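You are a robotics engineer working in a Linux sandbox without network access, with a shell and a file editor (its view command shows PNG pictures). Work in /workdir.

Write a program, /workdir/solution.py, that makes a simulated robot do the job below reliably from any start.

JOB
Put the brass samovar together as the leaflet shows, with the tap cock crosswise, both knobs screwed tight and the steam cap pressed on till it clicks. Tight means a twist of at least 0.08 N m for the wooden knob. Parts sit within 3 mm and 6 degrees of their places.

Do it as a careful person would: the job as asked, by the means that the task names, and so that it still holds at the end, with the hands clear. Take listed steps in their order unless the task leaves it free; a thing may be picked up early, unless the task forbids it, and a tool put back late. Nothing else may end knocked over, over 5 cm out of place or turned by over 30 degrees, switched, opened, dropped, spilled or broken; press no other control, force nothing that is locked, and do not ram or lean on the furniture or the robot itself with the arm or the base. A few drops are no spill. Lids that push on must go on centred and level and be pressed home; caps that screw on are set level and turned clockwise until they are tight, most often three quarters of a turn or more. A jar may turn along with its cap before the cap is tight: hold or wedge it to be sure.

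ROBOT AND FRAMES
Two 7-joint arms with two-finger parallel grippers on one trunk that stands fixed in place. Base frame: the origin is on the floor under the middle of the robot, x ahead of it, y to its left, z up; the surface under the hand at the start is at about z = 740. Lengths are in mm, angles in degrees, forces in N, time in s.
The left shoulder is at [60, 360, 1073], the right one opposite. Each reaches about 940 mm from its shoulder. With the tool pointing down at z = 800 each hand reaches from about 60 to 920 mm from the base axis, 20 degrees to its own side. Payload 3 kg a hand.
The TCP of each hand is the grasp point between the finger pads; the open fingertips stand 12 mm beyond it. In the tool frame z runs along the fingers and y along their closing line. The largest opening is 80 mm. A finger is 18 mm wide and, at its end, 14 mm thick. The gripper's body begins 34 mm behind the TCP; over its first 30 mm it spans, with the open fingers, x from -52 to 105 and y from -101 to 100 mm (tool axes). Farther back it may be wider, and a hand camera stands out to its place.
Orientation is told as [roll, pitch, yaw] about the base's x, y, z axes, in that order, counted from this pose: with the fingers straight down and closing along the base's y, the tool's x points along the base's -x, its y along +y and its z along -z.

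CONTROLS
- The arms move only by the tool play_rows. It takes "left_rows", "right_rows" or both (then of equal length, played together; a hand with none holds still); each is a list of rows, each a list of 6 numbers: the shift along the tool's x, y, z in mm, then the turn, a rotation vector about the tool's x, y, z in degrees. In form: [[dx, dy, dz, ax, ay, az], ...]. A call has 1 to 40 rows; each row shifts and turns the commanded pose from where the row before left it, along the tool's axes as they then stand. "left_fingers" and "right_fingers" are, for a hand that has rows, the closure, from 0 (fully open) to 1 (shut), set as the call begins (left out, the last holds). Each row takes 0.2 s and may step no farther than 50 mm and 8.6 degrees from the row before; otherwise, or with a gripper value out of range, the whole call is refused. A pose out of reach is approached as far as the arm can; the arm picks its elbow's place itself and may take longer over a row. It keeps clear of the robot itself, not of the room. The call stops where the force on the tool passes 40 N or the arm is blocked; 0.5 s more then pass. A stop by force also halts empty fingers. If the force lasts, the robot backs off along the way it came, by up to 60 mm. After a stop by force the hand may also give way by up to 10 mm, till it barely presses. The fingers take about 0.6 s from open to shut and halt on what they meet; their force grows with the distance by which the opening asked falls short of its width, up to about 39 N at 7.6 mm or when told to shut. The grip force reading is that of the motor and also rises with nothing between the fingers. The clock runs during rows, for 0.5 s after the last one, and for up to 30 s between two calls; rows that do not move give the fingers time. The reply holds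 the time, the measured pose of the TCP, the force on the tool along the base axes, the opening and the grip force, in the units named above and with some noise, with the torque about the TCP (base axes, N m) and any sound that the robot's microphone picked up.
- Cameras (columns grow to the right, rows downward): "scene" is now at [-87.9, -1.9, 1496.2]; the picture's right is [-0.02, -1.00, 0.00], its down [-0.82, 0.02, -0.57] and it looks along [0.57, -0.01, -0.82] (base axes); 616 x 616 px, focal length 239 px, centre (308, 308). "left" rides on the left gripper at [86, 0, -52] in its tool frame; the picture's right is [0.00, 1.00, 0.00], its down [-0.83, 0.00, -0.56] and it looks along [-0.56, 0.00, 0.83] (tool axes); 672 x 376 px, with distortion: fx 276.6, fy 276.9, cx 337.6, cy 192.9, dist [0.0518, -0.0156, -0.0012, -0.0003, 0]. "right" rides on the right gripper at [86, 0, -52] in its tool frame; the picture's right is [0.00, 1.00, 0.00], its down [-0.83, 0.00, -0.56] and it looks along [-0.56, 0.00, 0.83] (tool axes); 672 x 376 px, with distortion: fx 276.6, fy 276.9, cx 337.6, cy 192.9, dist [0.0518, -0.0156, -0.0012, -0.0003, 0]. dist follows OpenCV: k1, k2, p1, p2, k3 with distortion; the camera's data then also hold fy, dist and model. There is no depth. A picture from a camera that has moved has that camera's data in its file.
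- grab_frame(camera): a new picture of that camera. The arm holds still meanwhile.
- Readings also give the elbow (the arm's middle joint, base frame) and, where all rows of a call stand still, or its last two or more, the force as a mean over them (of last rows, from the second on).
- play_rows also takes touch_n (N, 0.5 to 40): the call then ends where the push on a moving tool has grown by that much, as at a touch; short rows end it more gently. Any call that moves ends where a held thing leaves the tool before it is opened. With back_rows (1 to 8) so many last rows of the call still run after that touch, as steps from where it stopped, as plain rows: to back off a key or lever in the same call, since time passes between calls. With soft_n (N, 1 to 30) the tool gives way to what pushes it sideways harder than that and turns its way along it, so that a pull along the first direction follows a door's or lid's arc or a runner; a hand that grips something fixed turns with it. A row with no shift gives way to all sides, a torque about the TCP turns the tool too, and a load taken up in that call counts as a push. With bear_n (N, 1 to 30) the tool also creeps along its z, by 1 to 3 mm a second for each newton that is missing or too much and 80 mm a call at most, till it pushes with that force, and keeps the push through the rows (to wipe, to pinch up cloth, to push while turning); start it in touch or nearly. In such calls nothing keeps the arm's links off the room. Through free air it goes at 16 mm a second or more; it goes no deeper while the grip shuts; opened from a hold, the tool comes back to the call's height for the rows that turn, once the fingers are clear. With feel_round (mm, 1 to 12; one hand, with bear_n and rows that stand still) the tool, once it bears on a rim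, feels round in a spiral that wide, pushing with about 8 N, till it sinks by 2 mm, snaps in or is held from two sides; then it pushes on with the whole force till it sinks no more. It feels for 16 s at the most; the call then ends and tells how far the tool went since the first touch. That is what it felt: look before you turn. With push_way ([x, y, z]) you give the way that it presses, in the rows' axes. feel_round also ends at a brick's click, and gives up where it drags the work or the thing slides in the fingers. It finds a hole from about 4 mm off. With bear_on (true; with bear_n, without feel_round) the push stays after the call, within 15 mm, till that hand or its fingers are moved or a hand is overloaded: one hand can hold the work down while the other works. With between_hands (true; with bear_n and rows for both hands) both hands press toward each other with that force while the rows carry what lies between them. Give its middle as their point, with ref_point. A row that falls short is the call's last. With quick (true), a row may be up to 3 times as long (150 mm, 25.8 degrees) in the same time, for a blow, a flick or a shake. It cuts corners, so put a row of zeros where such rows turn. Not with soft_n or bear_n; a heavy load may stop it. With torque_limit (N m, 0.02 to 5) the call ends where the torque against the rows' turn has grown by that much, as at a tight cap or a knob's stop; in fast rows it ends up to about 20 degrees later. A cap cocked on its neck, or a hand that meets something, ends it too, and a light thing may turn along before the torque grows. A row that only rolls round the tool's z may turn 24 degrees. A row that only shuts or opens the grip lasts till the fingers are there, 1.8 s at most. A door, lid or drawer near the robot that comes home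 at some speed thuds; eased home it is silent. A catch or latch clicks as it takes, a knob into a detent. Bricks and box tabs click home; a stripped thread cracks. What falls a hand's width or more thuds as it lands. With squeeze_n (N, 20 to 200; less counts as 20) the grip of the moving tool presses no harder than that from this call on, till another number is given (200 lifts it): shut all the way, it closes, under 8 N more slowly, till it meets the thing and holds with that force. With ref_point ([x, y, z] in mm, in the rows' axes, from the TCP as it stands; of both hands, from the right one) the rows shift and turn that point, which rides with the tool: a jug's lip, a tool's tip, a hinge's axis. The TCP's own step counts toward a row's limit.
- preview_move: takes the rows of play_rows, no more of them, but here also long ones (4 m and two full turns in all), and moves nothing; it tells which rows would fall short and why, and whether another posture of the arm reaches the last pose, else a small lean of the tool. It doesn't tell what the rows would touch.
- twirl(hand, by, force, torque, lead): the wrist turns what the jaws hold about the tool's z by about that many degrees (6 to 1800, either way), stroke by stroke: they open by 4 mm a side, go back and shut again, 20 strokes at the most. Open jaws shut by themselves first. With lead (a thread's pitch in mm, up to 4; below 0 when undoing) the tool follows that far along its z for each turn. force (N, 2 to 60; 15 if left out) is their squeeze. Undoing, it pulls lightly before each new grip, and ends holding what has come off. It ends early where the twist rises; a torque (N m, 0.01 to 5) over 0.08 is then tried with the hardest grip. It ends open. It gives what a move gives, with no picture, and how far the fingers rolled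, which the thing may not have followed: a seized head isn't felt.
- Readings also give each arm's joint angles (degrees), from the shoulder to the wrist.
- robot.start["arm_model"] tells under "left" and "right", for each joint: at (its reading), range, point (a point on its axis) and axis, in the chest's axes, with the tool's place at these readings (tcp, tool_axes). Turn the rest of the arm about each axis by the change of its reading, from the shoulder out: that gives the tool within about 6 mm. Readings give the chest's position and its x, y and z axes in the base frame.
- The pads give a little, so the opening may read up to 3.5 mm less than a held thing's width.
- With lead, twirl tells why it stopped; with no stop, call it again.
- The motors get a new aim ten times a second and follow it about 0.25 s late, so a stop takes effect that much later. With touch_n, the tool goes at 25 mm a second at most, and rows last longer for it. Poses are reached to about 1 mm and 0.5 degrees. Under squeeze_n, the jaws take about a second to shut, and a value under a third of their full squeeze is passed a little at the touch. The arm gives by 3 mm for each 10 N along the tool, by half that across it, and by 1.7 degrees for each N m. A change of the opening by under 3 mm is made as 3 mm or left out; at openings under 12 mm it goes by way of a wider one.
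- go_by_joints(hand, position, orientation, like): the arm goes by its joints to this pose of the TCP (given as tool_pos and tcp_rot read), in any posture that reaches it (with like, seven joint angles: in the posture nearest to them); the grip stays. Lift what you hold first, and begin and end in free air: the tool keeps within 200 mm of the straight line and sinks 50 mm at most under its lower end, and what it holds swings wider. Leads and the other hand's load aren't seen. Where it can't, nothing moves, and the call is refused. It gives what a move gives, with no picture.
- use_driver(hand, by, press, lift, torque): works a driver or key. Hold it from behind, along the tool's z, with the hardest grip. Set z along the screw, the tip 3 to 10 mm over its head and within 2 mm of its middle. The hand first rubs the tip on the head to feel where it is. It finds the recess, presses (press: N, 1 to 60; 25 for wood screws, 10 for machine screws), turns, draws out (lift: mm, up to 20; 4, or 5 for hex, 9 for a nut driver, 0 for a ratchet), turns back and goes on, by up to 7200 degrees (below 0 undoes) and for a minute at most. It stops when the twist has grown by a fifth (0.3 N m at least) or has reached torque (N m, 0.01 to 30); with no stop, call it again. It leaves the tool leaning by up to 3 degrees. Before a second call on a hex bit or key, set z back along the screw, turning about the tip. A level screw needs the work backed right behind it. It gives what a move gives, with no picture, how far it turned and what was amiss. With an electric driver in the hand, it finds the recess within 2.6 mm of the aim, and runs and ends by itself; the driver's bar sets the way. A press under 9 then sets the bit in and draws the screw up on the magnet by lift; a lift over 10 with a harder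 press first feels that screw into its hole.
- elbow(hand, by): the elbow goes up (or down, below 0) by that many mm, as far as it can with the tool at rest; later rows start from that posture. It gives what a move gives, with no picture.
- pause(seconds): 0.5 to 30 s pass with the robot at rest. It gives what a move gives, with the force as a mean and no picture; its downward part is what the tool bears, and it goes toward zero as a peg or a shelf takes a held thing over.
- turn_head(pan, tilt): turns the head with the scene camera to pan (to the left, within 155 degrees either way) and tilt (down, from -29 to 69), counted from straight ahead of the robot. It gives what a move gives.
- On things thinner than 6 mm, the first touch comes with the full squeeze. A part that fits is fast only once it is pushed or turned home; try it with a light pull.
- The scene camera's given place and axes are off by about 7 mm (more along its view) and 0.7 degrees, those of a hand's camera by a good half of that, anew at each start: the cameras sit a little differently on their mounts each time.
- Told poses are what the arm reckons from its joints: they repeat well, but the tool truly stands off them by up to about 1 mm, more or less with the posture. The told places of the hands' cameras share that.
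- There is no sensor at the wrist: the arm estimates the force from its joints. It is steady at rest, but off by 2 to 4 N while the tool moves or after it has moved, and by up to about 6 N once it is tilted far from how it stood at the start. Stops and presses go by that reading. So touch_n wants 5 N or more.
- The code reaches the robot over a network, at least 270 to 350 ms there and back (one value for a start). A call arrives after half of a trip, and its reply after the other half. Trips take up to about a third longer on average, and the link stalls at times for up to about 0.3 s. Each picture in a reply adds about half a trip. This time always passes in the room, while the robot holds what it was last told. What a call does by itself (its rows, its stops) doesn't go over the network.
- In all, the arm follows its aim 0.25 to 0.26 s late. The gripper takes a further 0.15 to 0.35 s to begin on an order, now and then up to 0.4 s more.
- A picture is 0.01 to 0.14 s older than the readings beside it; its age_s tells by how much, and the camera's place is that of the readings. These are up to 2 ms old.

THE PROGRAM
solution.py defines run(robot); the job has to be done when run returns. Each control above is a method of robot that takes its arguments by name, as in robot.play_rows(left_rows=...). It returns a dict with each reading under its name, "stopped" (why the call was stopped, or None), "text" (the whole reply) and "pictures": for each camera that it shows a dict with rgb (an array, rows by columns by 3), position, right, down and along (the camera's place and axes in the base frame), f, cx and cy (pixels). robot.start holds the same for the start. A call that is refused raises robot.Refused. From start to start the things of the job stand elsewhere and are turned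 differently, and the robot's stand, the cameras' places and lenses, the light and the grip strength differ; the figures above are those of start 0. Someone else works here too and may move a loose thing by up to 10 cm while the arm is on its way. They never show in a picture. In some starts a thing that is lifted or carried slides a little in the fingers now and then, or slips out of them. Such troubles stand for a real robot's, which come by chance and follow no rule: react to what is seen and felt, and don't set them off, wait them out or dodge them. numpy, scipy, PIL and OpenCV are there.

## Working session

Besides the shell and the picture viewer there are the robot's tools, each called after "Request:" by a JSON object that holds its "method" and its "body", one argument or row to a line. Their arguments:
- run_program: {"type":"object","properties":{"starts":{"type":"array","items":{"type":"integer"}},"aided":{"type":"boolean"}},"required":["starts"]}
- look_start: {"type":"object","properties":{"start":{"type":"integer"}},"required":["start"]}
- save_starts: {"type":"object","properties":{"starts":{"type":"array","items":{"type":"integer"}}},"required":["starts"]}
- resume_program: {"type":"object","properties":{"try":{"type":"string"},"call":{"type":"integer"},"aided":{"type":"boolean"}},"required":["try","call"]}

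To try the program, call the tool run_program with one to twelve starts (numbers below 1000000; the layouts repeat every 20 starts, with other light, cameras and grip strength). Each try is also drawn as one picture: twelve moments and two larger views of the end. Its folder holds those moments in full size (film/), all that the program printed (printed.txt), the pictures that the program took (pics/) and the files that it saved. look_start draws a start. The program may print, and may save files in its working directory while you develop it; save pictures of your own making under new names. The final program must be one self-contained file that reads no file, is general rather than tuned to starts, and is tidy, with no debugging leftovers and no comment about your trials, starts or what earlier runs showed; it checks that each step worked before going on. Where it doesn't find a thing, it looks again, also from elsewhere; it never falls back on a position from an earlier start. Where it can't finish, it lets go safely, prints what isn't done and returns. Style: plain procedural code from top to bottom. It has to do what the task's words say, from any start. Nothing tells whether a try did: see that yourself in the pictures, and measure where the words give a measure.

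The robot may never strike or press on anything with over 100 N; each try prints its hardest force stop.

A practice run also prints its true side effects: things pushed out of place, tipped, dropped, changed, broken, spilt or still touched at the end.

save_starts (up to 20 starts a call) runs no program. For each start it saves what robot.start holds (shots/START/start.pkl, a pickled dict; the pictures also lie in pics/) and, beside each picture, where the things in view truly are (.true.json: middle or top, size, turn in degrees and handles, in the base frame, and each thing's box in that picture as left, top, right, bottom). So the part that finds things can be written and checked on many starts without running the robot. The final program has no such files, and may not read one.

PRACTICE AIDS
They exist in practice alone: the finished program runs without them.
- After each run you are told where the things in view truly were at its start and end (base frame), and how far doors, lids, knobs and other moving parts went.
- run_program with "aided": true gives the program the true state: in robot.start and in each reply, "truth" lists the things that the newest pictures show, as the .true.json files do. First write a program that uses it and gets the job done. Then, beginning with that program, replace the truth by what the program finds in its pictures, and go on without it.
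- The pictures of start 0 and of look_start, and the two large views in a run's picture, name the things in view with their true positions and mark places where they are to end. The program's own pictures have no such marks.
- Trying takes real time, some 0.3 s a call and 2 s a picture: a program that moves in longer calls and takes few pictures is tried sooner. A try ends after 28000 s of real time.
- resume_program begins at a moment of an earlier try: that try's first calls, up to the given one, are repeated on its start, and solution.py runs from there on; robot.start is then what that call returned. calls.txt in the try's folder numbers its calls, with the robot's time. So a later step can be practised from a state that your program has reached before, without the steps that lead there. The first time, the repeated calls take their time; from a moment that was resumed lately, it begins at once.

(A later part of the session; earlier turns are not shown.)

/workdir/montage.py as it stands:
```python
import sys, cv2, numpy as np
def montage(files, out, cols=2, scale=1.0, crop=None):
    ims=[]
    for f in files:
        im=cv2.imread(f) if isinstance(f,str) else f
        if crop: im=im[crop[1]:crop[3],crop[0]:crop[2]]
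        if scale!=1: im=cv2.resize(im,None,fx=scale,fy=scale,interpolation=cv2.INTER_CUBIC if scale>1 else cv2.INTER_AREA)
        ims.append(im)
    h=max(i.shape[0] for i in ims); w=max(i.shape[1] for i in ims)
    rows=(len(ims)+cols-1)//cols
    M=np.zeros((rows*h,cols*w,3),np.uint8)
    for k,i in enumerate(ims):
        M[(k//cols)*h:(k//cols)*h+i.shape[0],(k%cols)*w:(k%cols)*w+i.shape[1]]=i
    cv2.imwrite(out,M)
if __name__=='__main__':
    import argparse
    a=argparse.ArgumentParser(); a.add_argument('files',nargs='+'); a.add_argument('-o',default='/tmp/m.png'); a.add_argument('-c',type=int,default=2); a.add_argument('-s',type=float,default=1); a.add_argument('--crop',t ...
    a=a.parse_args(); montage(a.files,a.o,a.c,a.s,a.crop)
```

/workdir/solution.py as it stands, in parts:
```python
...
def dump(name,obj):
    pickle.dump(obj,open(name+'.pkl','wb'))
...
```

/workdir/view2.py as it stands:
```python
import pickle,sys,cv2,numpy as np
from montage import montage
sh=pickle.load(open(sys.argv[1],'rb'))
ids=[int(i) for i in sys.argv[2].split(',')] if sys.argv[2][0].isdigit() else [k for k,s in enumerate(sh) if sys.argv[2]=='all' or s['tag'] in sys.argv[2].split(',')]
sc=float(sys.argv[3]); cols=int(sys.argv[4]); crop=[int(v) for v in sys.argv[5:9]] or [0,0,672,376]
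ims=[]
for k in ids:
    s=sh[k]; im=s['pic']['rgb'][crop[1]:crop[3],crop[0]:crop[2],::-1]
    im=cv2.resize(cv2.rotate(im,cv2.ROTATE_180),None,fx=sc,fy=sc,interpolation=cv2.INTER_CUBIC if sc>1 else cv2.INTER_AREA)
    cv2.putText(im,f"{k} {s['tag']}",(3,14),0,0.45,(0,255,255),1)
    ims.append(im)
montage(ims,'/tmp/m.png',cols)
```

View /tmp/m1.png

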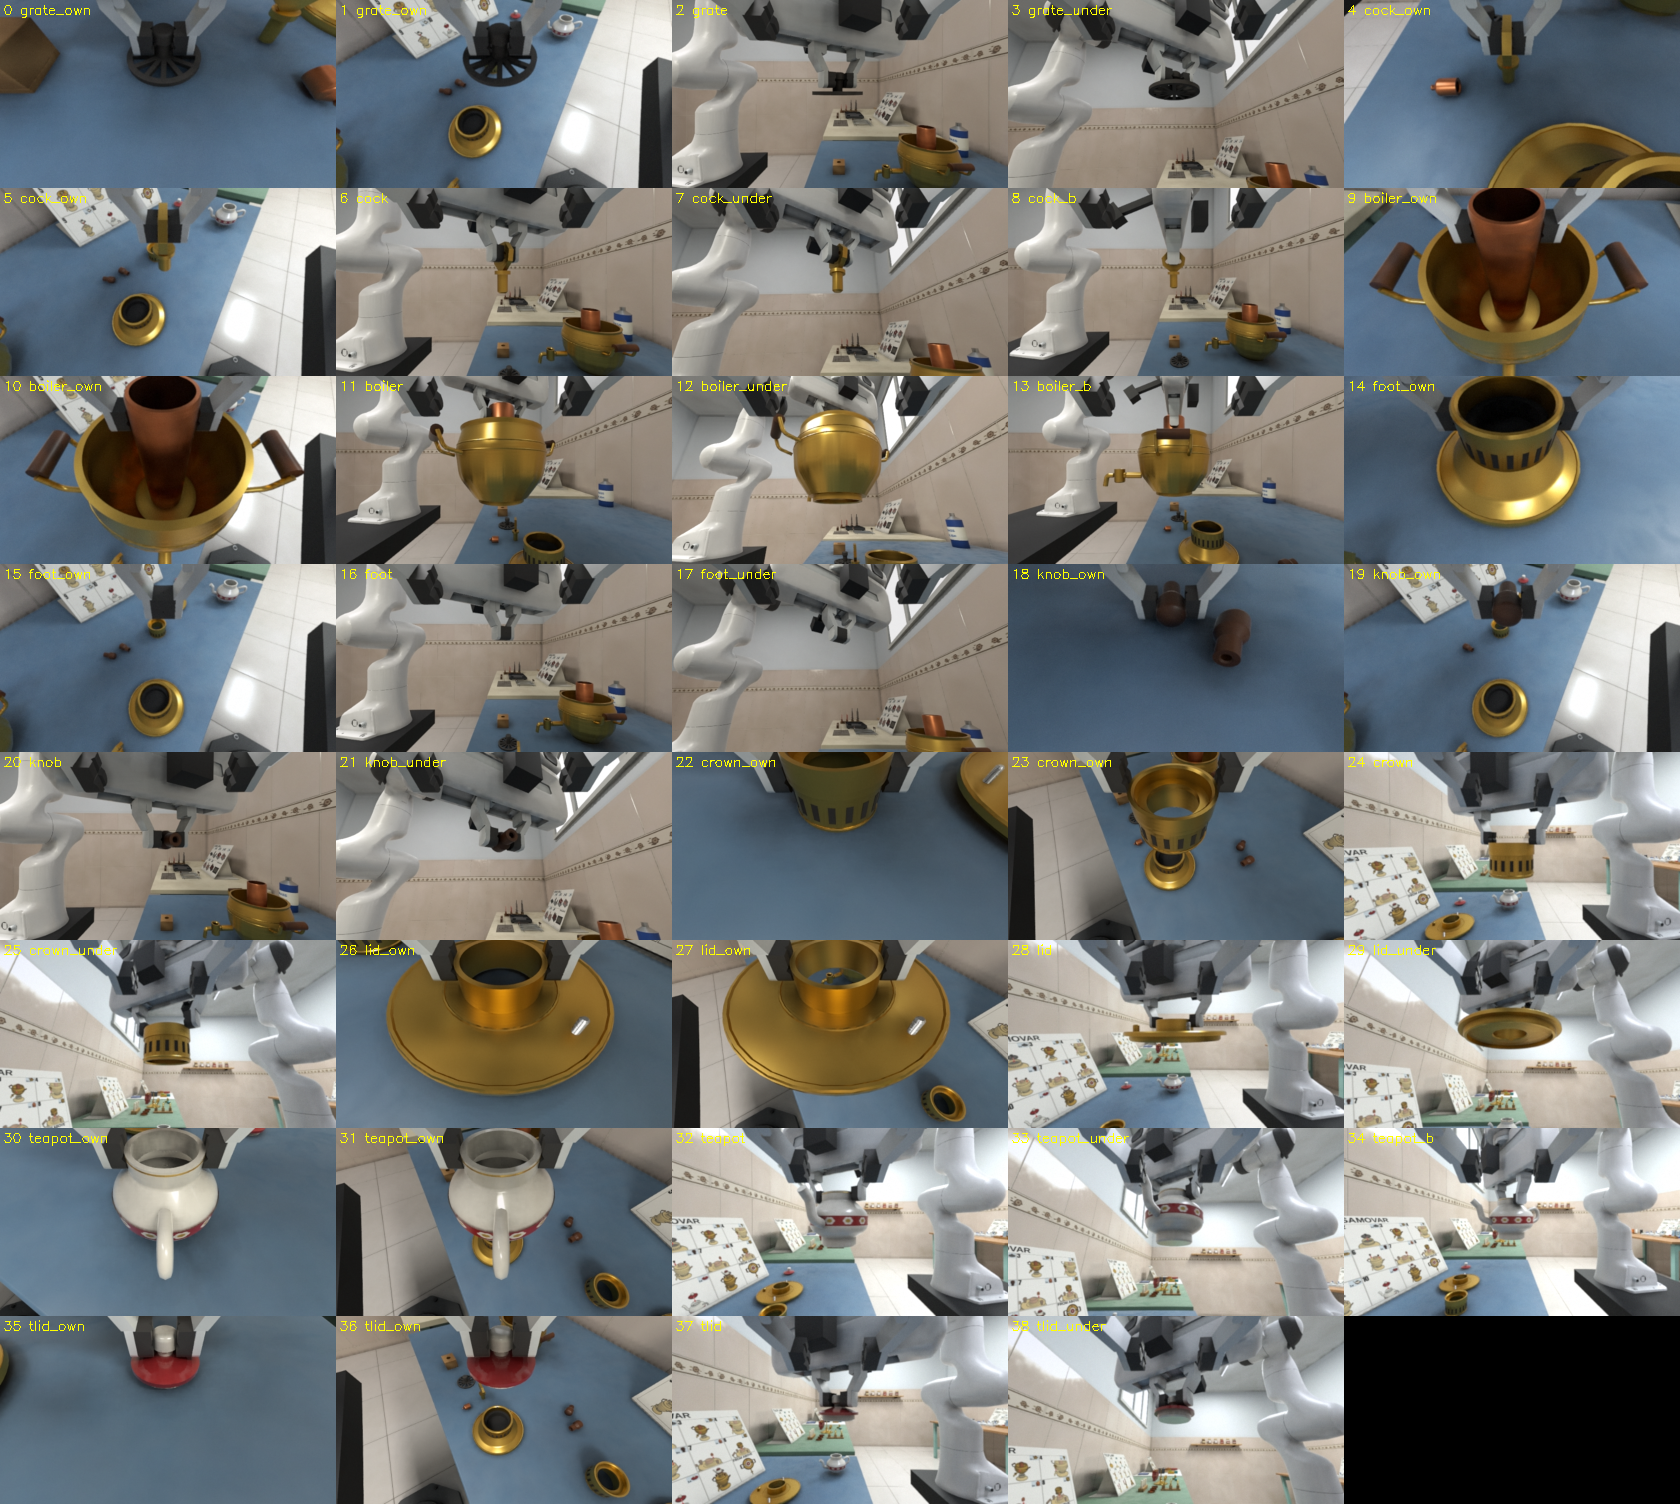

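View /tmp/m2.png

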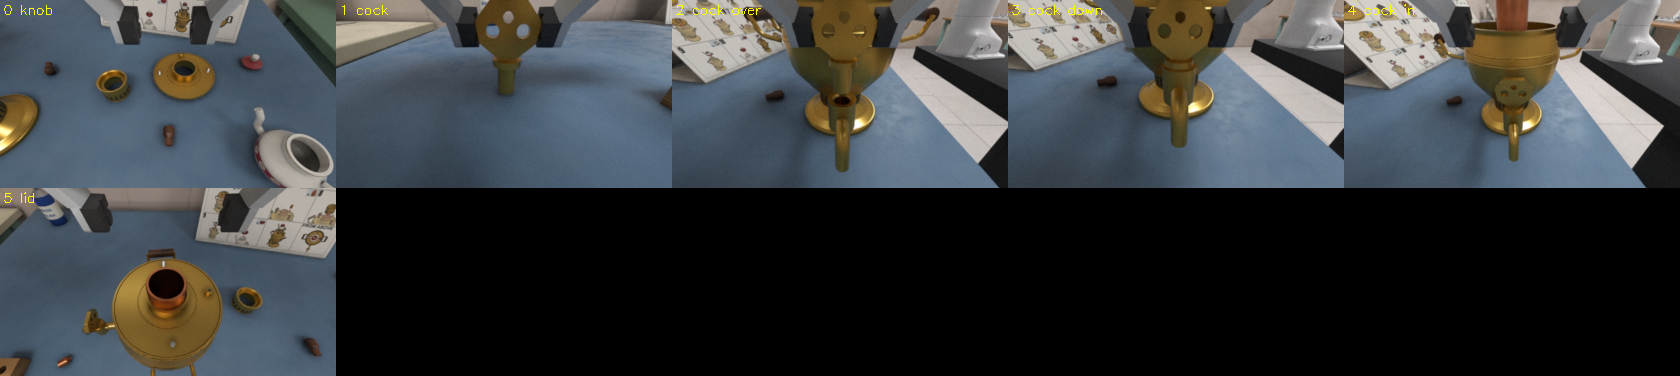

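```bash
cd /workdir; python3 view2.py runs/005_start4/shots.pkl 3,7,8,21,25,38 1.25 2; python3 - <<'E'
import pickle,numpy as np,json,glob
r=[]
for i in range(20):
    th={}
    for c in ('scene','left','right'):
        for t in json.load(open(f'/workdir/shots/{i}/pics/000_{c}.true.json'))['things']:
            th[(t['name'],tuple(t['centre']))]=t
    for (n,c),t in th.items():
        d=min(np.hypot(c[0]-60,c[1]-360),np.hypot(c[0]-60,c[1]+360)); r.append((round(d),n,i,c))
r.sort(); print(r[:8]); print(r[-14:]); print(set(x[1] for x in r))
E
```

```text
[(276, 'fire grate', 7, (330.0, 418.0, 753.0)), (301, 'fire grate', 13, (361.0, 363.0, 753.0)), (327, 'small teapot', 5, (366.0, -246.0, 776.0)), (335, 'tap cock', 6, (386.0, 436.0, 769.0)), (348, 'steam cap', 0, (407.0, 392.0, 748.0)), (354, 'tap cock', 13, (382.0, 213.0, 769.0)), (357, 'wooden knob', 3, (389.0, -221.0, 751.0)), (364, 'tap cock', 16, (416.0, 434.0, 769.0))]
[(804, 'samovar foot', 17, (784.0, 10.0, 771.0)), (805, 'steam cap', 18, (800.0, 43.0, 748.0)), (811, 'samovar crown', 2, (862.0, -238.0, 760.0)), (820, 'samovar boiler', 12, (875.0, 272.0, 824.0)), (822, 'leaflet', 7, (860.0, -170.0, 873.0)), (844, 'leaflet', 15, (896.0, -246.0, 873.0)), (848, 'leaflet', 19, (878.0, -135.0, 873.0)), (866, 'leaflet', 16, (917.0, -238.0, 873.0)), (889, 'leaflet', 1, (889.0, -39.0, 873.0)), (911, 'leaflet', 11, (957.0, -201.0, 873.0)), (911, 'leaflet', 12, (965.0, -253.0, 873.0)), (911, 'leaflet', 14, (950.0, -166.0, 873.0)), (928, 'leaflet', 10, (973.0, -195.0, 873.0)), (958, 'leaflet', 8, (992.0, -139.0, 873.0))]
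{'small teapot lid', 'small teapot', 'fire grate', 'tap cock', 'leaflet', 'steam cap', 'wooden knob', 'samovar lid', 'samovar boiler', 'samovar crown', 'samovar foot'}
```

View /tmp/m.png

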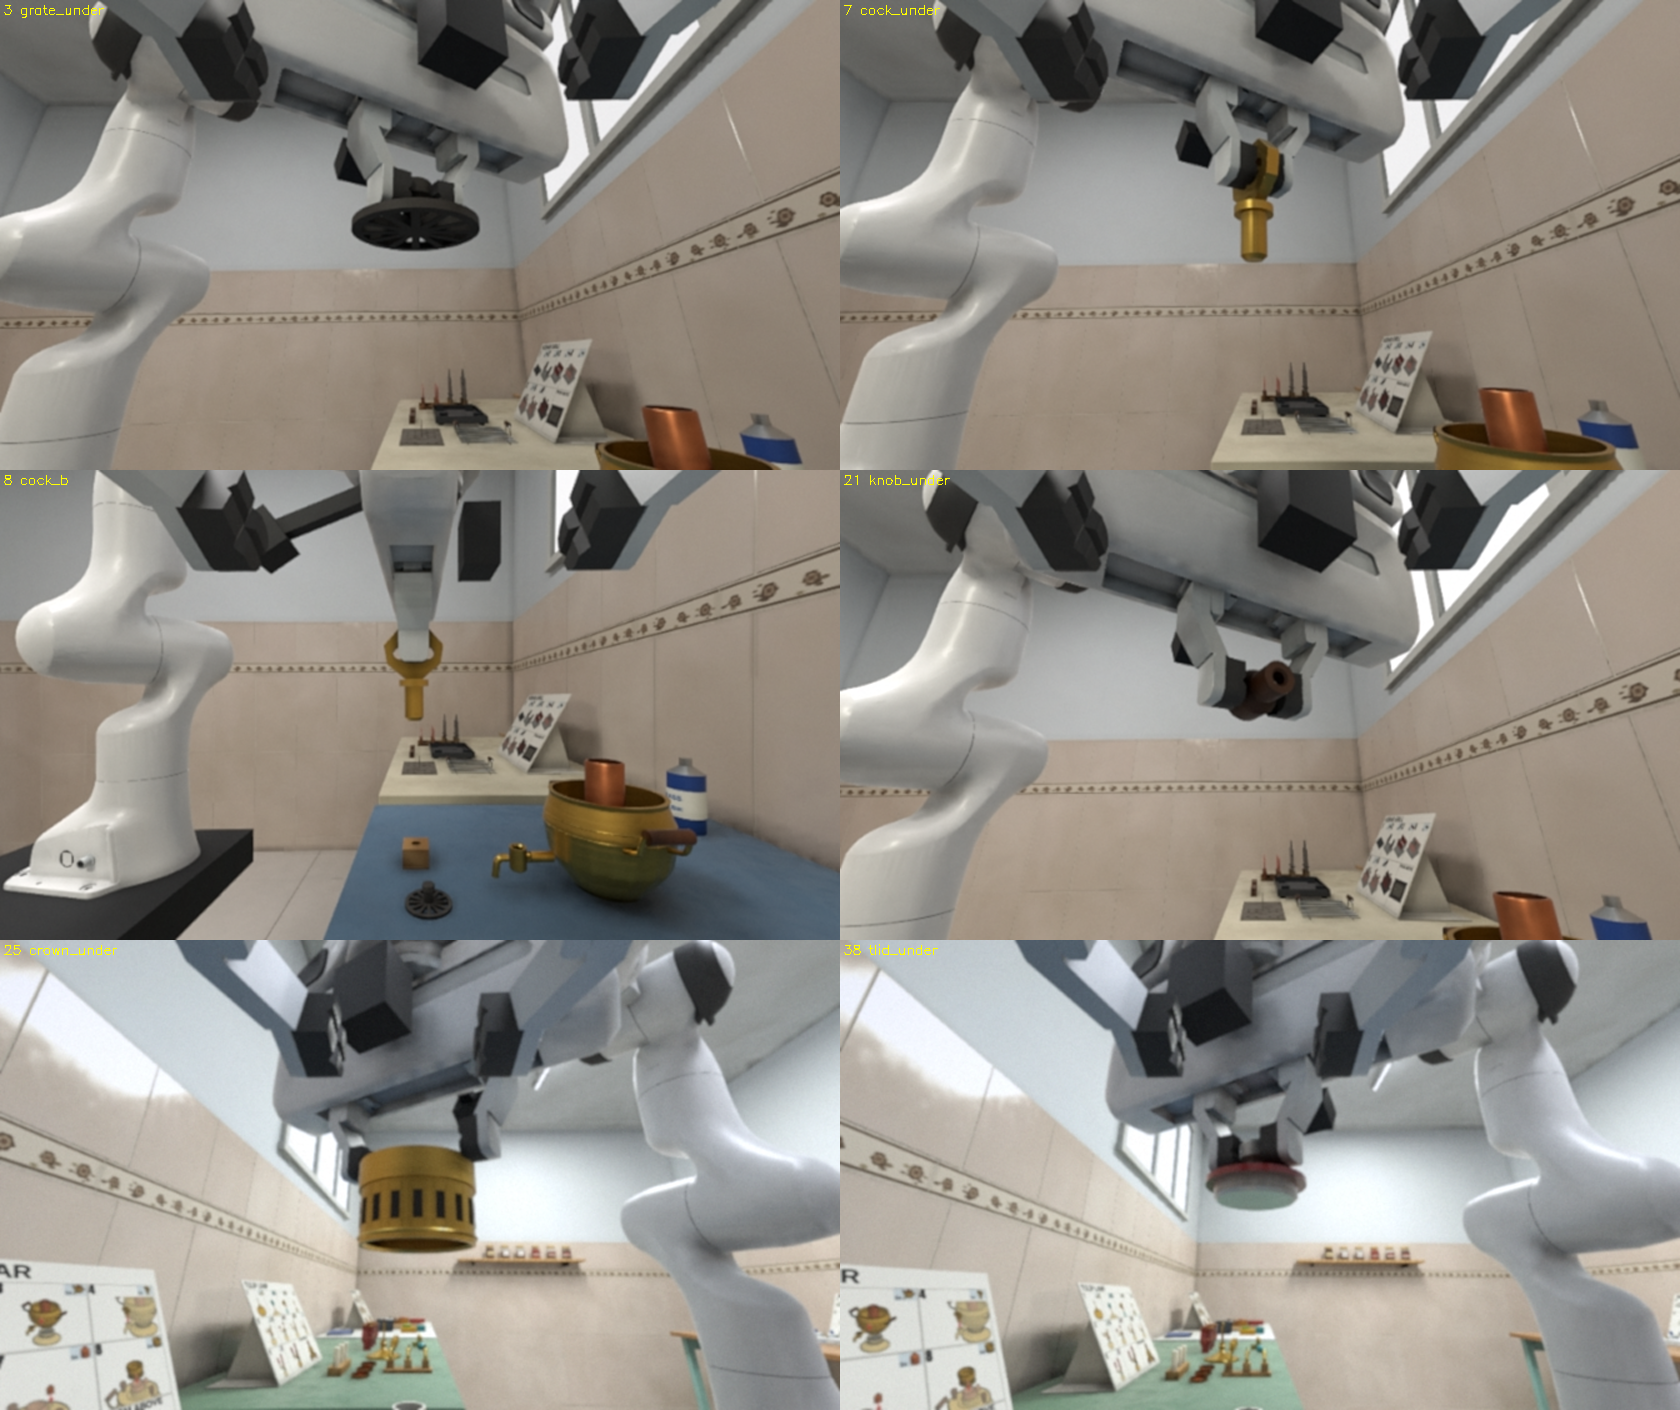

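```bash
mkdir -p /workdir/src && cd /workdir/src && cat > a_base.py <<'E'
"""Put the brass samovar together with two arms and their hand cameras.

Poses are 4 x 4 matrices in the base frame; lengths are in mm and angles in degrees.
"""
import cv2
import numpy as np
from scipy.ndimage import distance_transform_edt, map_coordinates
from scipy.optimize import least_squares
from scipy.spatial.transform import Rotation

HANDS = ('left', 'right')
SIDE = {'left': 1, 'right': -1}
OTHER = {'left': 'right', 'right': 'left'}
TABLE = 740.0

LINK = {}       # the robot and its newest readings
HELD = {}       # hand -> (part, the part's pose in the tool frame)
POSE = {}       # part -> its pose, for the parts that are in no hand
FITTED = []     # the parts that are in their places on the samovar
CLUTTER = {}    # what else stands about, as upright cylinders
MOUNT = {}      # hand -> the correction of its camera's told pose


class Trouble(Exception):
    """A step did not work out."""


# ---------------------------------------------------------------- geometry

def shift(x=0.0, y=0.0, z=0.0):
    pose = np.eye(4)
    pose[:3, 3] = x, y, z
    return pose


def turn(x=0.0, y=0.0, z=0.0):
    """The pose that a rotation vector gives."""
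    pose = np.eye(4)
    pose[:3, :3] = cv2.Rodrigues(np.radians([x, y, z]))[0]
    return pose


def inverse(pose):
    return np.linalg.inv(pose)


def apply(pose, points):
    return np.asarray(points, float) @ pose[:3, :3].T + pose[:3, 3]


def rotation_of(pose):
    return Rotation.from_matrix(pose[:3, :3]).as_rotvec(degrees=True)


def length(vector):
    return np.linalg.norm(vector, axis=-1)


def wrap(angle):
    return (angle + 180) % 360 - 180


def bearing(vector):
    return np.degrees(np.arctan2(vector[1], vector[0]))


def lean_of(pose):
    """How far a pose's z axis leans from the vertical."""
    return np.degrees(np.arccos(min(1.0, abs(pose[2, 2]))))


def nudge(pose, change):
    """Shift a pose and turn it about its own origin, both in base axes."""
    moved = turn(*change[3:]) @ pose
    moved[:3, 3] = pose[:3, 3] + change[:3]
    return moved


def raised(pose, height):
    return shift(z=height) @ pose


DOWN = turn(y=180)


def tool_at(point, yaw=0.0, tilt=0.0):
    return shift(*point) @ turn(z=yaw) @ turn(y=tilt) @ DOWN

E
cat > c_motion.py <<'E'

# ---------------------------------------------------------------- the arms' shape and reach

def block(xs, ys, zs):
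    return np.array([(x, y, z) for x in xs for y in ys for z in zs], float)


HAND_BODY = np.vstack([
    block((-14, 14), np.linspace(-101, 101, 15), [-34]),
    block((-30, 30), np.linspace(-101, 101, 11), [-95]),
    block((-52, -32), (-17, 0, 17), (-38, -80)),
    block([91], (-23, 0, 23), [-46]), block([73], (-23, 0, 23), [-59]),
    block([112], (-23, 0, 23), [-75]), block([50], (-15, 15), [-78])])
STILL = [0.0] * 6


def shoulder(hand):
    return np.array([60.0, 360.0 * SIDE[hand], 1073.0])


def posture(hand, tool):
    """Wrist, elbow, the wrist's bend and its roll for a tool pose, with the elbow up."""
    axis = tool[:3, 2]
    knuckle = tool[:3, 3] - 207 * axis
    forearm = (knuckle - shoulder(hand)) * (1, 1, 0)
    for _ in range(3):
        offset = forearm - axis * (forearm @ axis)
        offset /= length(offset)
        wrist = knuckle - 88 * offset
        span = wrist - shoulder(hand)
        flat = np.array([span[0], span[1], 0]) / length(span[:2])
        slope = np.arctan2(span[2], length(span[:2]))
        cosine = (392.7 ** 2 + span @ span - 326.6 ** 2) / (2 * 392.7 * length(span))
        slope -= np.arccos(np.clip(cosine, -1, 1))
        elbow = wrist - 392.7 * (flat * np.cos(slope) + (0, 0, np.sin(slope)))
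        forearm = flat * np.cos(slope - 0.21) + (0, 0, np.sin(slope - 0.21))
    bend = np.degrees(np.arccos(np.clip(forearm @ axis, -1, 1)))
    roll = SIDE[hand] * np.degrees(np.arctan2(-offset @ tool[:3, 1], -offset @ tool[:3, 0]))
    return wrist, elbow, bend, wrap(-roll + 45) - 45


def stretch(hand, tool):
    return length(posture(hand, tool)[0] - shoulder(hand))


def in_reach(hand, tool):
    wrist, _, bend, roll = posture(hand, tool)
    return 235 < length(wrist - shoulder(hand)) < 706 and 12 < bend < 165 and -188 < roll < 98


def finger_points(width):
    near = block((-9, 0, 9), (width / 2, width / 2 + 14), (12, -9))
    near = np.vstack([near, block((-10, 10), [width / 2 + 26], [-26])])
    return np.vstack([near, near * (1, -1, 1)])


def arm_balls(hand, tool, width):
    """Balls (x, y, z, radius) that cover fingers, hand, wrist and forearm, with a margin."""
    wrist, elbow, _, _ = posture(hand, tool)
    groups = [(apply(tool, finger_points(width)), 1), (apply(tool, HAND_BODY), 4),
              (apply(tool, block([0], [0], (-125, -165, -207))), 58),
              (wrist + np.linspace(0, 1, 9)[:, None] * (elbow - wrist), 72)]
    return np.vstack([np.c_[points, np.full(len(points), radius)] for points, radius in groups])


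def gap(balls, cylinders):
    """The least distance between balls and upright cylinders (x, y, radius, top)."""
    cylinders = cylinders[cylinders[:, 3] > (balls[:, 2] - balls[:, 3]).min() - 60]
    if not len(cylinders):
        return 60.0
    aside = np.hypot(balls[:, :1] - cylinders[:, 0], balls[:, 1:2] - cylinders[:, 1]) - cylinders[:, 2]
    above = balls[:, 2:3] - cylinders[:, 3]
    apart = np.where((aside > 0) & (above > 0), np.hypot(aside, above), np.maximum(aside, above))
    return min(60.0, (apart - balls[:, 3:]).min())


# ---------------------------------------------------------------- moving

def call(control, **arguments):
    reply = getattr(LINK['robot'], control)(**arguments)
    if 'left_tool_pos' in reply:
        LINK['readings'] = reply
    return reply


def reading(hand, name):
    return LINK['readings'][hand + '_' + name]


def tool_of(hand):
    pose = shift(*reading(hand, 'tool_pos'))
    pose[:3, :3] = Rotation.from_euler('xyz', reading(hand, 'tcp_rot'), degrees=True).as_matrix()
    return pose @ DOWN


def play(hand, rows, width=None, **options):
    """Play rows, however many; gives the last reply."""
    if width is not None:
        options[hand + '_fingers'] = float(np.clip(1 - width / 80, 0, 1))
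    for first in range(0, len(rows), 40):
        reply = call('play_rows', **{hand + '_rows': rows[first:first + 40]}, **options)
        if reply['stopped']:
            break
    return reply


def rows_along(poses, step):
    """Rows that lead through the poses, with none longer than the step."""
    rows = []
    for here, there in zip(poses, poses[1:]):
        way, spin = there[:3, 3] - here[:3, 3], rotation_of(inverse(here) @ there)
        count = int(max(length(way) / step, length(spin) / 8.3)) + 1
        for _ in range(count):
            rows.append([float(v) for v in (*(way @ here[:3, :3] / count), *(spin / count))])
            here = here @ turn(*spin / count)
    return rows


def miss(hand, goal):
    """How far the tool is from a goal, a degree counting as 2 mm."""
    error = inverse(tool_of(hand)) @ goal
    return max(length(error[:3, 3]), 2 * length(rotation_of(error)))


def slide(hand, goal, step=30.0, **options):
    """Go straight to a pose; gives why the move was stopped, or None."""
    return play(hand, rows_along([tool_of(hand), goal], step) + [STILL] * 2, **options)['stopped']


def settle(hand, goal):
    """Take out what is left of the way to a pose in free air."""
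    for _ in range(3):
        if miss(hand, goal) < 0.35:
            break
        if slide(hand, goal, 10):
            raise Trouble(f'the {hand} hand was stopped near its goal')
    if miss(hand, goal) > 2.5:
        raise Trouble(f'the {hand} hand does not get to its goal')


def polar(hand, tool, roll):
    """A tool pose as bearing and distance from the shoulder, height, lean and unwound yaw."""
    away = tool[:3, 3] - shoulder(hand)
    hinge = np.cross((0, 0, -1), tool[:3, 2])
    lean = hinge * np.degrees(np.arccos(np.clip(-tool[2, 2], -1, 1))) / max(length(hinge), 1e-9)
    yaw = bearing(-(turn(*-lean) @ tool)[:3, 0])
    wound = bearing(away) + SIDE[hand] * roll
    return np.array([bearing(away), length(away[:2]), tool[2, 3], *lean[:2], wound + wrap(yaw - wound)])


def from_polar(hand, values):
    """The tool pose for polar values, drawn in or out to where the arm reaches."""
    angle, distance, height, lean_x, lean_y, yaw = values
    outward = np.array([np.cos(np.radians(angle)), np.sin(np.radians(angle)), 0])
    tool = turn(lean_x, lean_y) @ turn(z=yaw) @ DOWN
    tool[:3, 3] = shoulder(hand) * (1, 1, 0) + distance * outward + (0, 0, height)
    for _ in range(2):
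        reach = stretch(hand, tool)
        tool[:3, 3] += outward * (np.clip(reach, 230, 708) - reach)
    return tool


def route(hand, goal, height, step):
    """Poses that rise to a height, swing round the shoulder and come down on the goal."""
    start = polar(hand, tool_of(hand), reading(hand, 'joint angles')[6])
    end = polar(hand, goal, posture(hand, goal)[3])
    corners = [start, start.copy(), end.copy(), end]
    corners[1][2] = corners[2][2] = height
    poses = [tool_of(hand)]
    for here, there in zip(corners, corners[1:]):
        change = there - here
        way = length([np.radians(change[0]) * max(here[1], there[1]), change[1], change[2]])
        count = int(np.ceil(max((way - 1) / (0.95 * step), length(change[3:]) / 8, 0)))
        poses += [from_polar(hand, here + change * k / count) for k in range(1, count + 1)]
    return poses[:max(1, len(poses) - 1)] + [goal]

E
cat > /workdir/e8.py <<'E'

import pickle
def travel(hand, goal):
    h=max(tool_of(hand)[2,3],goal[2,3])
    r=play(hand, rows_along(route(hand,goal,h,45),48)+[STILL]*2, 80)
    if r['stopped'] or miss(hand,goal)>3: print('MISS',hand,goal[:3,3].round(),r['stopped'],miss(hand,goal))
def run(robot):
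    LINK['robot']=robot; LINK['readings']=robot.start
    shots=[]
    def snap(h,tag):
        r=call('grab_frame',camera=h); T=tool_of(h); w,e,b,ro=posture(h,T)
        shots.append(dict(h=h,pic=r['pictures'][h],tool=T,tag=tag,truth=r.get('truth'),q=reading(h,'joint angles')))
        print(h,tag,T[:3,3],'pred',round(b),round(ro),e.round(),'is',reading(h,'joint angles'),reading(h,'elbow'))
        for t in r.get('truth') or []: TR[t['name']]=t
    TR={}
    park={h:tool_at((430,520*SIDE[h],1080)) for h in HANDS}
    travel('right',park['right'])
    for h in HANDS:
        for x,y in ((430,130),(640,130),(640,420),(430,420)):
            travel(h,tool_at((x,y*SIDE[h],1075),0,10)); snap(h,'survey')
        travel(h,park[h])
    B=np.array(TR['samovar boiler']['centre'][:2])
    for h in HANDS:
        c=[(length(np.array(t['centre'][:2])-shoulder(h)[:2]-(480,0)),n) for n,t in TR.items() if n in('samovar foot','samovar lid','small teapot lid','samovar crown','fire grate') and length(B-t['centre'][:2])>170]
        n=min(c)[1]; p=np.array(TR[n]['centre'][:2]+[900.]); az=bearing(p-shoulder(h))
        travel(h,tool_at((p[0],p[1],1000),az+SIDE[h]*90))
        for roll in (90,0,-90,-180):
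            travel(h,tool_at(p,az+SIDE[h]*roll)); snap(h,n)
        travel(h,park[h])
    pickle.dump(shots,open('shots.pkl','wb'))
    print(LINK['readings']['clock'])
E
cd /workdir; cat src/a_base.py src/c_motion.py e8.py > solution.py; python3 - <<'E'
import sys; sys.path.insert(0,'/workdir')
from solution import *
import pickle
s=pickle.load(open('/workdir/shots/3/start.pkl','rb')); LINK['readings']=s
for h in HANDS:
    print(posture(h,tool_of(h)), s[h+'_joint angles'], s[h+'_elbow'])
    for g in (tool_at((430,130*SIDE[h],1075),0,10),tool_at((800,130*SIDE[h],760),170,0)):
        ps=route(h,g,1100,45); rows=np.array(rows_along(ps,48)); print(len(ps),len(rows),length(rows[:,:3]).max(),length(rows[:,3:]).max(),[round(posture(h,p)[3]) for p in ps])
E
```

```text
(array([ 485.24212618,  154.83858571, 1296.7       ]), array([ 141.02428199,  320.90919676, 1386.96581793]), np.float64(64.67908739014771), np.float64(-25.755351572267955)) [21.2, 1.4, 4.6, 114.1, -0.1, 64.6, 25.8] [140.9, 321.0, 1387.0]
7 6 34.33938343132138 2.500000000000004 [-26, -26, -26, -27, -28, -28, -28]
34 33 44.54650134648566 7.9166666666667025 [-26, -26, -17, -9, -1, 7, 16, 24, 32, 40, 49, 57, 65, 73, 82, 90, 98, 107, 115, 123, 131, -220, -212, -204, -196, -187, -187, -187, -187, -187, -187, -187, -187, -187]
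(array([ 375.77449398, -286.77806877, 1264.9       ]), array([  15.2961569 , -370.36594718, 1396.35997518]), np.float64(58.40998482959725), np.float64(-13.25505095899598)) [5.6, -22.9, 7.1, 144.4, 3.2, 58.4, 10.6] [11.9, -355.0, 1395.9]
7 6 42.09999999999991 2.50049987069589 [-13, -13, -17, -21, -25, -28, -28]
32 31 44.54650134648566 7.73636363636366 [-13, -13, -6, 2, 9, 17, 24, 32, 40, 47, 55, 62, 70, 77, 85, 92, 100, 107, 115, 123, 130, -222, -215, -207, -207, -207, -207, -207, -207, -207, -207, -207]
```

```bash
cd /workdir; sed -i 's/wrap(-roll + 45) - 45/wrap(roll + 45) - 45/' src/c_motion.py; cat src/a_base.py src/c_motion.py e8.py > solution.py; python3 - <<'E'
import sys; sys.path.insert(0,'/workdir')
from solution import *
import pickle
s=pickle.load(open('/workdir/shots/3/start.pkl','rb')); LINK['readings']=s
for h in HANDS:
    print(posture(h,tool_of(h))[2:], s[h+'_joint angles'], s[h+'_elbow'])
    for g in (tool_at((430,130*SIDE[h],1075),0,10),tool_at((800,130*SIDE[h],760),170,0)):
        ps=route(h,g,1100,45); rows=np.array(rows_along(ps,48)); print(len(ps),len(rows),length(rows[:,:3]).max(),length(rows[:,3:]).max(),[round(posture(h,p)[3]) for p in ps])
E
```

```text
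(np.float64(64.67908739014771), np.float64(25.755351572267955)) [21.2, 1.4, 4.6, 114.1, -0.1, 64.6, 25.8] [140.9, 321.0, 1387.0]
7 6 34.33938343132138 2.500000000000004 [26, 26, 26, 27, 28, 28, 28]
34 33 44.54650134648566 7.9166666666667025 [26, 26, 17, 9, 1, -7, -16, -24, -32, -40, -49, -57, -65, -73, -82, -90, -98, -107, -115, -123, -131, -140, -148, -156, -164, -173, -173, -173, -173, -173, -173, -173, -173, -173]
(np.float64(58.40998482959725), np.float64(13.25505095899598)) [5.6, -22.9, 7.1, 144.4, 3.2, 58.4, 10.6] [11.9, -355.0, 1395.9]
7 6 42.09999999999991 2.50049987069589 [13, 13, 17, 21, 25, 28, 28]
32 31 44.54650134648566 7.73636363636366 [13, 13, 6, -2, -9, -17, -24, -32, -40, -47, -55, -62, -70, -77, -85, -92, -100, -107, -115, -123, -130, -138, -145, -153, -153, -153, -153, -153, -153, -153, -153, -153]
```

Request:
{"method": "run_program", "body": {
  "starts": [100,101,102,103,104,105,106,107,108,109,110,111],
  "aided": true
}}

```text
start 100: the program ran to its end; ended at 84 s after 39 calls; force stops 0; side effects: none; picture: runs/012_start100/film.png
truly, at the start (base frame, mm): samovar foot middle [729.0, 130.0, 771.0], turned -100.0 degrees; fire grate middle [490.0, 236.0, 753.0], turned 172.0 degrees; samovar boiler middle [723.0, 478.0, 824.0], turned -147.0 degrees; tap cock middle [450.0, 130.0, 769.0], turned -25.0 degrees; samovar lid middle [683.0, -153.0, 754.0], turned -3.0 degrees; samovar crown middle [539.0, 109.0, 760.0], turned 60.0 degrees; small teapot middle [555.0, -382.0, 776.0], turned 58.0 degrees; small teapot lid middle [685.0, -399.0, 755.0], turned -121.0 degrees; wooden knob middle [619.0, 240.0, 751.0], turned 30.0 degrees; wooden knob middle [748.0, 16.0, 751.0], turned 44.0 degrees; steam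 cap middle [407.0, 392.0, 748.0], turned 132.0 degrees; leaflet middle [961.0, -198.0, 873.0], turned -86.0 degrees
truly, at the end (base frame, mm): samovar foot middle [729.0, 130.0, 771.0], turned -100.0 degrees; fire grate middle [490.0, 236.0, 753.0], turned 172.0 degrees; samovar boiler middle [723.0, 478.0, 824.0], turned -147.0 degrees; tap cock middle [450.0, 130.0, 769.0], turned -25.0 degrees; samovar lid middle [683.0, -153.0, 754.0], turned -3.0 degrees; samovar crown middle [539.0, 109.0, 760.0], turned 60.0 degrees; small teapot middle [555.0, -382.0, 776.0], turned 58.0 degrees; small teapot lid middle [685.0, -399.0, 755.0], turned -121.0 degrees; wooden knob middle [619.0, 240.0, 751.0], turned 30.0 degrees; wooden knob middle [748.0, 16.0, 751.0], turned 44.0 degrees; steam cap middle [407.0, 392.0, 748.0], turned 132.0 degrees
left survey [ 429.8  130.  1075.2] pred 71 28 [  61.  359. 1400.] is [12.6, -15.0, 16.2, 132.2, 9.4, 71.3, 24.4] [50.1, 339.1, 1399.1]
left survey [ 640.2  129.7 1074.2] pred 80 20 [ 230.  296. 1344.] is [9.5, 19.5, 13.1, 90.7, -0.5, 79.5, 22.4] [236.0, 312.1, 1344.1]
left survey [ 640.6  420.2 1075.4] pred 78 -5 [ 206.  374. 1365.] is [-7.6, 12.0, 2.2, 100.5, -1.3, 77.5, -4.9] [204.9, 376.2, 1364.9]
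left survey [ 429.9  420.6 1075.2] pred 73 -8 [   5.  352. 1395.] is [-8.9, -24.5, 0.3, 141.5, -1.4, 72.9, -8.4] [4.0, 351.0, 1394.8]
right survey [ 429.8 -130.2 1075.1] pred 71 28 [  62. -359. 1400.] is [16.1, -14.7, 12.9, 132.2, 8.3, 71.3, 25.1] [53.0, -343.2, 1399.1]
right survey [ 640.8 -129.8 1074.9] pred 80 20 [ 230. -296. 1344.] is [12.3, 19.3, 9.7, 90.6, 0.7, 79.5, 21.5] [234.1, -308.0, 1343.9]
right survey [ 639.3 -420.4 1075.4] pred 77 -5 [ 204. -374. 1366.] is [-4.7, 11.7, -1.0, 100.9, -0.9, 77.2, -5.4] [203.9, -373.0, 1366.0]
right survey [ 430.2 -420.1 1075.4] pred 73 -8 [   6. -352. 1395.] is [-5.9, -24.3, -2.3, 141.2, -2.6, 73.2, -7.0] [5.0, -358.0, 1395.0]
left fire grate [489.7 235.8 900.3] pred 32 90 [ 142.  336. 1388.] is [-11.8, 0.5, 27.9, 147.4, -0.5, 32.2, 90.5] [142.2, 338.0, 1387.9]
left fire grate [490.5 236.1 900.1] pred 33 0 [ 143.  336. 1388.] is [-11.2, 0.7, 27.1, 147.1, -0.2, 32.4, 0.0] [143.0, 338.0, 1388.0]
left fire grate [490.5 236.1 899.8] pred 32 -90 [ 142.  336. 1388.] is [-10.5, 0.6, 26.5, 147.3, -0.8, 32.0, -89.4] [143.0, 338.0, 1388.0]
left fire grate [490.6 236.2 899.7] pred 32 -179 [ 143.  336. 1388.] is [-10.0, 0.7, 26.0, 147.3, -1.2, 31.9, -179.0] [143.0, 338.0, 1388.0]
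right small teapot lid [ 685.4 -398.6  899.6] pred 45 90 [ 270. -373. 1322.] is [-4.3, 25.5, 0.9, 109.9, -0.7, 44.7, 90.7] [270.0, -375.0, 1322.8]
right small teapot lid [ 685.7 -398.4  900. ] pred 44 0 [ 270. -373. 1323.] is [-17.4, 26.2, 14.8, 110.0, -9.0, 44.7, 5.7] [268.1, -402.9, 1321.1]
right small teapot lid [ 684.4 -399.7  900.2] pred 44 -90 [ 269. -373. 1323.] is [-32.0, 29.1, 30.5, 109.6, -20.1, 46.5, -77.1] [265.0, -438.8, 1315.2]
right small teapot lid [ 685.3 -398.5  900.4] pred 45 -180 [ 270. -373. 1323.] is [-45.9, 35.6, 46.7, 108.1, -32.8, 51.0, -159.3] [262.9, -483.2, 1297.1]
84.1

start 101: the program ran to its end; ended at 87 s after 39 calls; force stops 0; side effects: none; picture: runs/012_start101/film.png
truly, at the start (base frame, mm): samovar foot middle [683.0, 185.0, 771.0], turned -78.0 degrees; fire grate middle [409.0, 247.0, 753.0], turned -98.0 degrees; samovar boiler middle [595.0, 399.0, 824.0], turned 0.0 degrees; tap cock middle [560.0, 208.0, 769.0], turned -22.0 degrees; samovar lid middle [639.0, -93.0, 754.0], turned -28.0 degrees; samovar crown middle [405.0, -229.0, 760.0], turned 45.0 degrees; small teapot middle [543.0, -286.0, 776.0], turned -76.0 degrees; small teapot lid middle [474.0, -94.0, 755.0], turned 53.0 degrees; wooden knob middle [552.0, 119.0, 751.0], turned 126.0 degrees; wooden knob middle [474.0, 110.0, 751.0], turned 162.0 degrees; steam cap middle [442.0, 422.0, 748.0], turned -25.0 degrees; leaflet middle [889.0, -39.0, 873.0], turned -93.0 degrees
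truly, at the end (base frame, mm): samovar foot middle [683.0, 185.0, 771.0], turned -78.0 degrees; fire grate middle [409.0, 247.0, 753.0], turned -98.0 degrees; samovar boiler middle [595.0, 399.0, 824.0], turned 0.0 degrees; tap cock middle [560.0, 208.0, 769.0], turned -22.0 degrees; samovar lid middle [639.0, -93.0, 754.0], turned -28.0 degrees; samovar crown middle [405.0, -229.0, 760.0], turned 45.0 degrees; small teapot middle [543.0, -286.0, 776.0], turned -76.0 degrees; small teapot lid middle [474.0, -94.0, 755.0], turned 53.0 degrees; wooden knob middle [552.0, 119.0, 751.0], turned 126.0 degrees; wooden knob middle [474.0, 110.0, 751.0], turned 162.0 degrees; steam cap middle [442.0, 422.0, 748.0], turned -25.0 degrees
left survey [ 429.4  130.  1074.9] pred 71 28 [  61.  359. 1400.] is [6.8, -15.5, 21.5, 132.2, 10.8, 71.6, 23.0] [46.0, 331.0, 1398.0]
left survey [ 640.6  130.4 1075.4] pred 80 20 [ 230.  296. 1344.] is [4.8, 20.1, 18.6, 90.4, -2.4, 79.9, 23.5] [238.9, 319.0, 1343.0]
left survey [ 640.3  420.  1075.1] pred 77 -6 [ 204.  374. 1366.] is [-12.5, 11.8, 7.5, 101.0, -2.3, 77.0, -4.4] [203.8, 381.0, 1366.1]
left survey [ 430.5  420.  1075.3] pred 73 -8 [   5.  352. 1395.] is [-15.6, -24.6, 6.6, 141.3, 0.8, 73.0, -10.2] [8.0, 336.0, 1394.0]
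right survey [ 430.4 -129.5 1075. ] pred 71 28 [  62. -359. 1400.] is [23.1, -14.4, 6.4, 132.2, 6.8, 70.9, 26.5] [57.3, -350.9, 1399.0]
right survey [ 639.8 -130.5 1075. ] pred 80 20 [ 230. -297. 1345.] is [18.1, 19.0, 2.8, 90.8, 2.6, 79.6, 20.2] [230.2, -300.0, 1344.9]
right survey [ 639.6 -420.4 1075.2] pred 77 -5 [ 205. -374. 1366.] is [1.1, 11.9, -7.3, 100.8, 0.4, 77.3, -6.3] [205.1, -367.9, 1364.9]
right survey [ 430.2 -420.3 1075.7] pred 73 -8 [   4. -352. 1395.] is [2.7, -25.0, -10.3, 141.4, -5.6, 73.2, -4.1] [1.1, -377.0, 1394.1]
left fire grate [409.2 246.5 900.1] pred 30 90 [  76.  355. 1399.] is [-21.2, -15.3, 43.4, 161.2, 20.6, 31.7, 75.5] [57.0, 297.9, 1393.9]
left fire grate [409.5 246.6 900.2] pred 30 1 [  76.  355. 1399.] is [-9.3, -13.2, 30.0, 161.5, 12.2, 30.7, -8.3] [63.9, 318.9, 1396.9]
left fire grate [408.8 247.  899.9] pred 30 -90 [  75.  355. 1399.] is [4.8, -12.1, 14.5, 162.0, 6.2, 29.8, -94.4] [69.9, 338.1, 1398.9]
left fire grate [408.9 246.9 900.2] pred 30 -180 [  75.  355. 1399.] is [17.7, -11.8, 0.2, 162.0, 0.7, 29.8, -180.4] [75.2, 354.9, 1398.9]
right samovar crown [ 405.3 -227.9  899.5] pred 30 90 [  78. -353. 1399.] is [-1.9, -12.2, 24.9, 161.3, 10.3, 30.1, 83.0] [67.2, -325.0, 1398.0]
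right samovar crown [ 405.5 -229.5  899.7] pred 30 -1 [  78. -353. 1399.] is [10.1, -11.5, 11.5, 161.4, 5.0, 30.0, -4.0] [73.0, -340.9, 1399.0]
right samovar crown [ 404.2 -229.5  900.5] pred 30 -90 [  76. -354. 1399.] is [21.4, -11.6, -0.7, 161.6, -0.3, 30.1, -89.6] [76.1, -354.9, 1399.0]
right samovar crown [ 405.7 -228.7  899.8] pred 30 -180 [  78. -353. 1399.] is [32.9, -11.5, -13.2, 161.5, -5.3, 29.8, -176.3] [83.1, -367.0, 1398.9]
86.7

start 102: the program ran to its end; ended at 89 s after 39 calls; force stops 0; side effects: none; picture: runs/012_start102/film.png
truly, at the start (base frame, mm): samovar foot middle [812.0, 178.0, 771.0], turned 163.0 degrees; fire grate middle [606.0, 233.0, 753.0], turned -91.0 degrees; samovar boiler middle [841.0, 454.0, 824.0], turned 160.0 degrees; tap cock middle [654.0, 534.0, 769.0], turned 170.0 degrees; samovar lid middle [757.0, -45.0, 754.0], turned 98.0 degrees; samovar crown middle [862.0, -237.0, 760.0], turned 1.0 degrees; small teapot middle [657.0, -255.0, 776.0], turned -172.0 degrees; small teapot lid middle [560.0, 0.0, 755.0], turned 152.0 degrees; wooden knob middle [566.0, 417.0, 751.0], turned 59.0 degrees; wooden knob middle [531.0, -158.0, 751.0], turned 102.0 degrees; steam cap middle [641.0, -35.0, 748.0], turned 86.0 degrees
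truly, at the end (base frame, mm): samovar foot middle [812.0, 178.0, 771.0], turned 163.0 degrees; fire grate middle [606.0, 233.0, 753.0], turned -91.0 degrees; samovar boiler middle [841.0, 454.0, 824.0], turned 160.0 degrees; tap cock middle [654.0, 534.0, 769.0], turned 170.0 degrees; samovar lid middle [757.0, -45.0, 754.0], turned 98.0 degrees; samovar crown middle [862.0, -237.0, 760.0], turned 1.0 degrees; small teapot middle [657.0, -255.0, 776.0], turned -172.0 degrees; small teapot lid middle [560.0, 0.0, 755.0], turned 152.0 degrees; wooden knob middle [566.0, 417.0, 751.0], turned 59.0 degrees; wooden knob middle [531.0, -158.0, 751.0], turned 102.0 degrees; steam cap middle [641.0, -35.0, 748.0], turned 86.0 degrees
left survey [ 429.8  130.3 1074.8] pred 71 28 [  61.  359. 1400.] is [15.1, -14.8, 13.8, 132.3, 8.5, 71.2, 24.9] [52.0, 342.2, 1399.0]
left survey [ 640.3  130.  1074.4] pred 80 20 [ 230.  296. 1345.] is [11.6, 19.4, 10.6, 90.5, 0.1, 79.6, 22.0] [235.0, 308.9, 1344.0]
left survey [ 640.   420.  1074.6] pred 78 -5 [ 207.  374. 1364.] is [-5.5, 12.2, -0.1, 100.3, -1.0, 77.8, -5.4] [206.9, 373.9, 1364.2]
left survey [ 430.5  420.2 1074.3] pred 73 -8 [   5.  352. 1395.] is [-6.8, -24.4, -1.6, 141.6, -2.2, 72.6, -7.4] [4.2, 356.0, 1394.9]
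right survey [ 430.  -129.8 1074.3] pred 70 28 [  61. -359. 1400.] is [18.6, -14.7, 10.6, 132.5, 7.8, 70.7, 25.5] [52.9, -346.0, 1398.9]
right survey [ 639.5 -130.6 1073.7] pred 80 20 [ 230. -296. 1344.] is [14.4, 19.3, 7.1, 90.7, 1.4, 79.7, 20.9] [233.0, -305.1, 1344.1]
right survey [ 639.3 -420.  1076.2] pred 78 -5 [ 205. -374. 1365.] is [-2.6, 11.9, -3.3, 100.5, -0.3, 77.8, -5.8] [205.0, -370.8, 1364.9]
right survey [ 429.7 -418.5 1074.1] pred 73 -7 [   4. -352. 1395.] is [-1.6, -24.6, -6.1, 141.6, -3.8, 72.9, -5.2] [3.0, -366.9, 1394.0]
left fire grate [605.8 233.  899.9] pred 39 90 [ 222.  322. 1354.] is [-0.7, 16.6, 13.9, 125.0, -6.5, 39.0, 94.3] [227.0, 342.1, 1353.0]
left fire grate [606.  233.4 900.1] pred 39 0 [ 223.  322. 1354.] is [-14.5, 18.2, 27.6, 124.6, -12.7, 40.0, 8.9] [231.9, 365.0, 1349.9]
left fire grate [605.6 233.8 900. ] pred 39 -90 [ 222.  323. 1354.] is [-29.1, 21.7, 42.5, 124.4, -22.1, 41.3, -74.8] [239.0, 396.0, 1344.1]
left fire grate [606.9 231.9 900.3] pred 39 -180 [ 223.  322. 1353.] is [-43.1, 29.9, 57.8, 122.7, -35.9, 46.3, -155.5] [250.9, 442.8, 1325.1]
MISS right [ 862. -237. 1000.] None 27.594745876706323
MISS right [ 862. -237.  900.] None 10.92931836849857
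right samovar crown [ 857.6 -237.3  910. ] pred 81 90 [ 383. -311. 1093.] is [9.1, 71.7, -1.6, 27.1, 1.7, 81.0, 89.8] [381.8, -310.2, 1094.0]
MISS right [ 862. -237.  900.] None 5.045790324617113
right samovar crown [ 857.2 -238.1  901.1] pred 79 0 [ 382. -311. 1100.] is [6.4, 74.9, 9.7, 22.9, -9.3, 82.5, 1.2] [383.0, -310.0, 1076.9]
MISS right [ 862. -237.  900.] None 5.25832673005394
right samovar crown [ 856.8 -236.4  899.5] pred 79 -90 [ 382. -310. 1096.] is [4.9, 74.6, 16.0, 24.2, -15.6, 82.1, -87.2] [382.9, -310.1, 1080.9]
MISS right [ 862. -237.  900.] None 4.842520005121361
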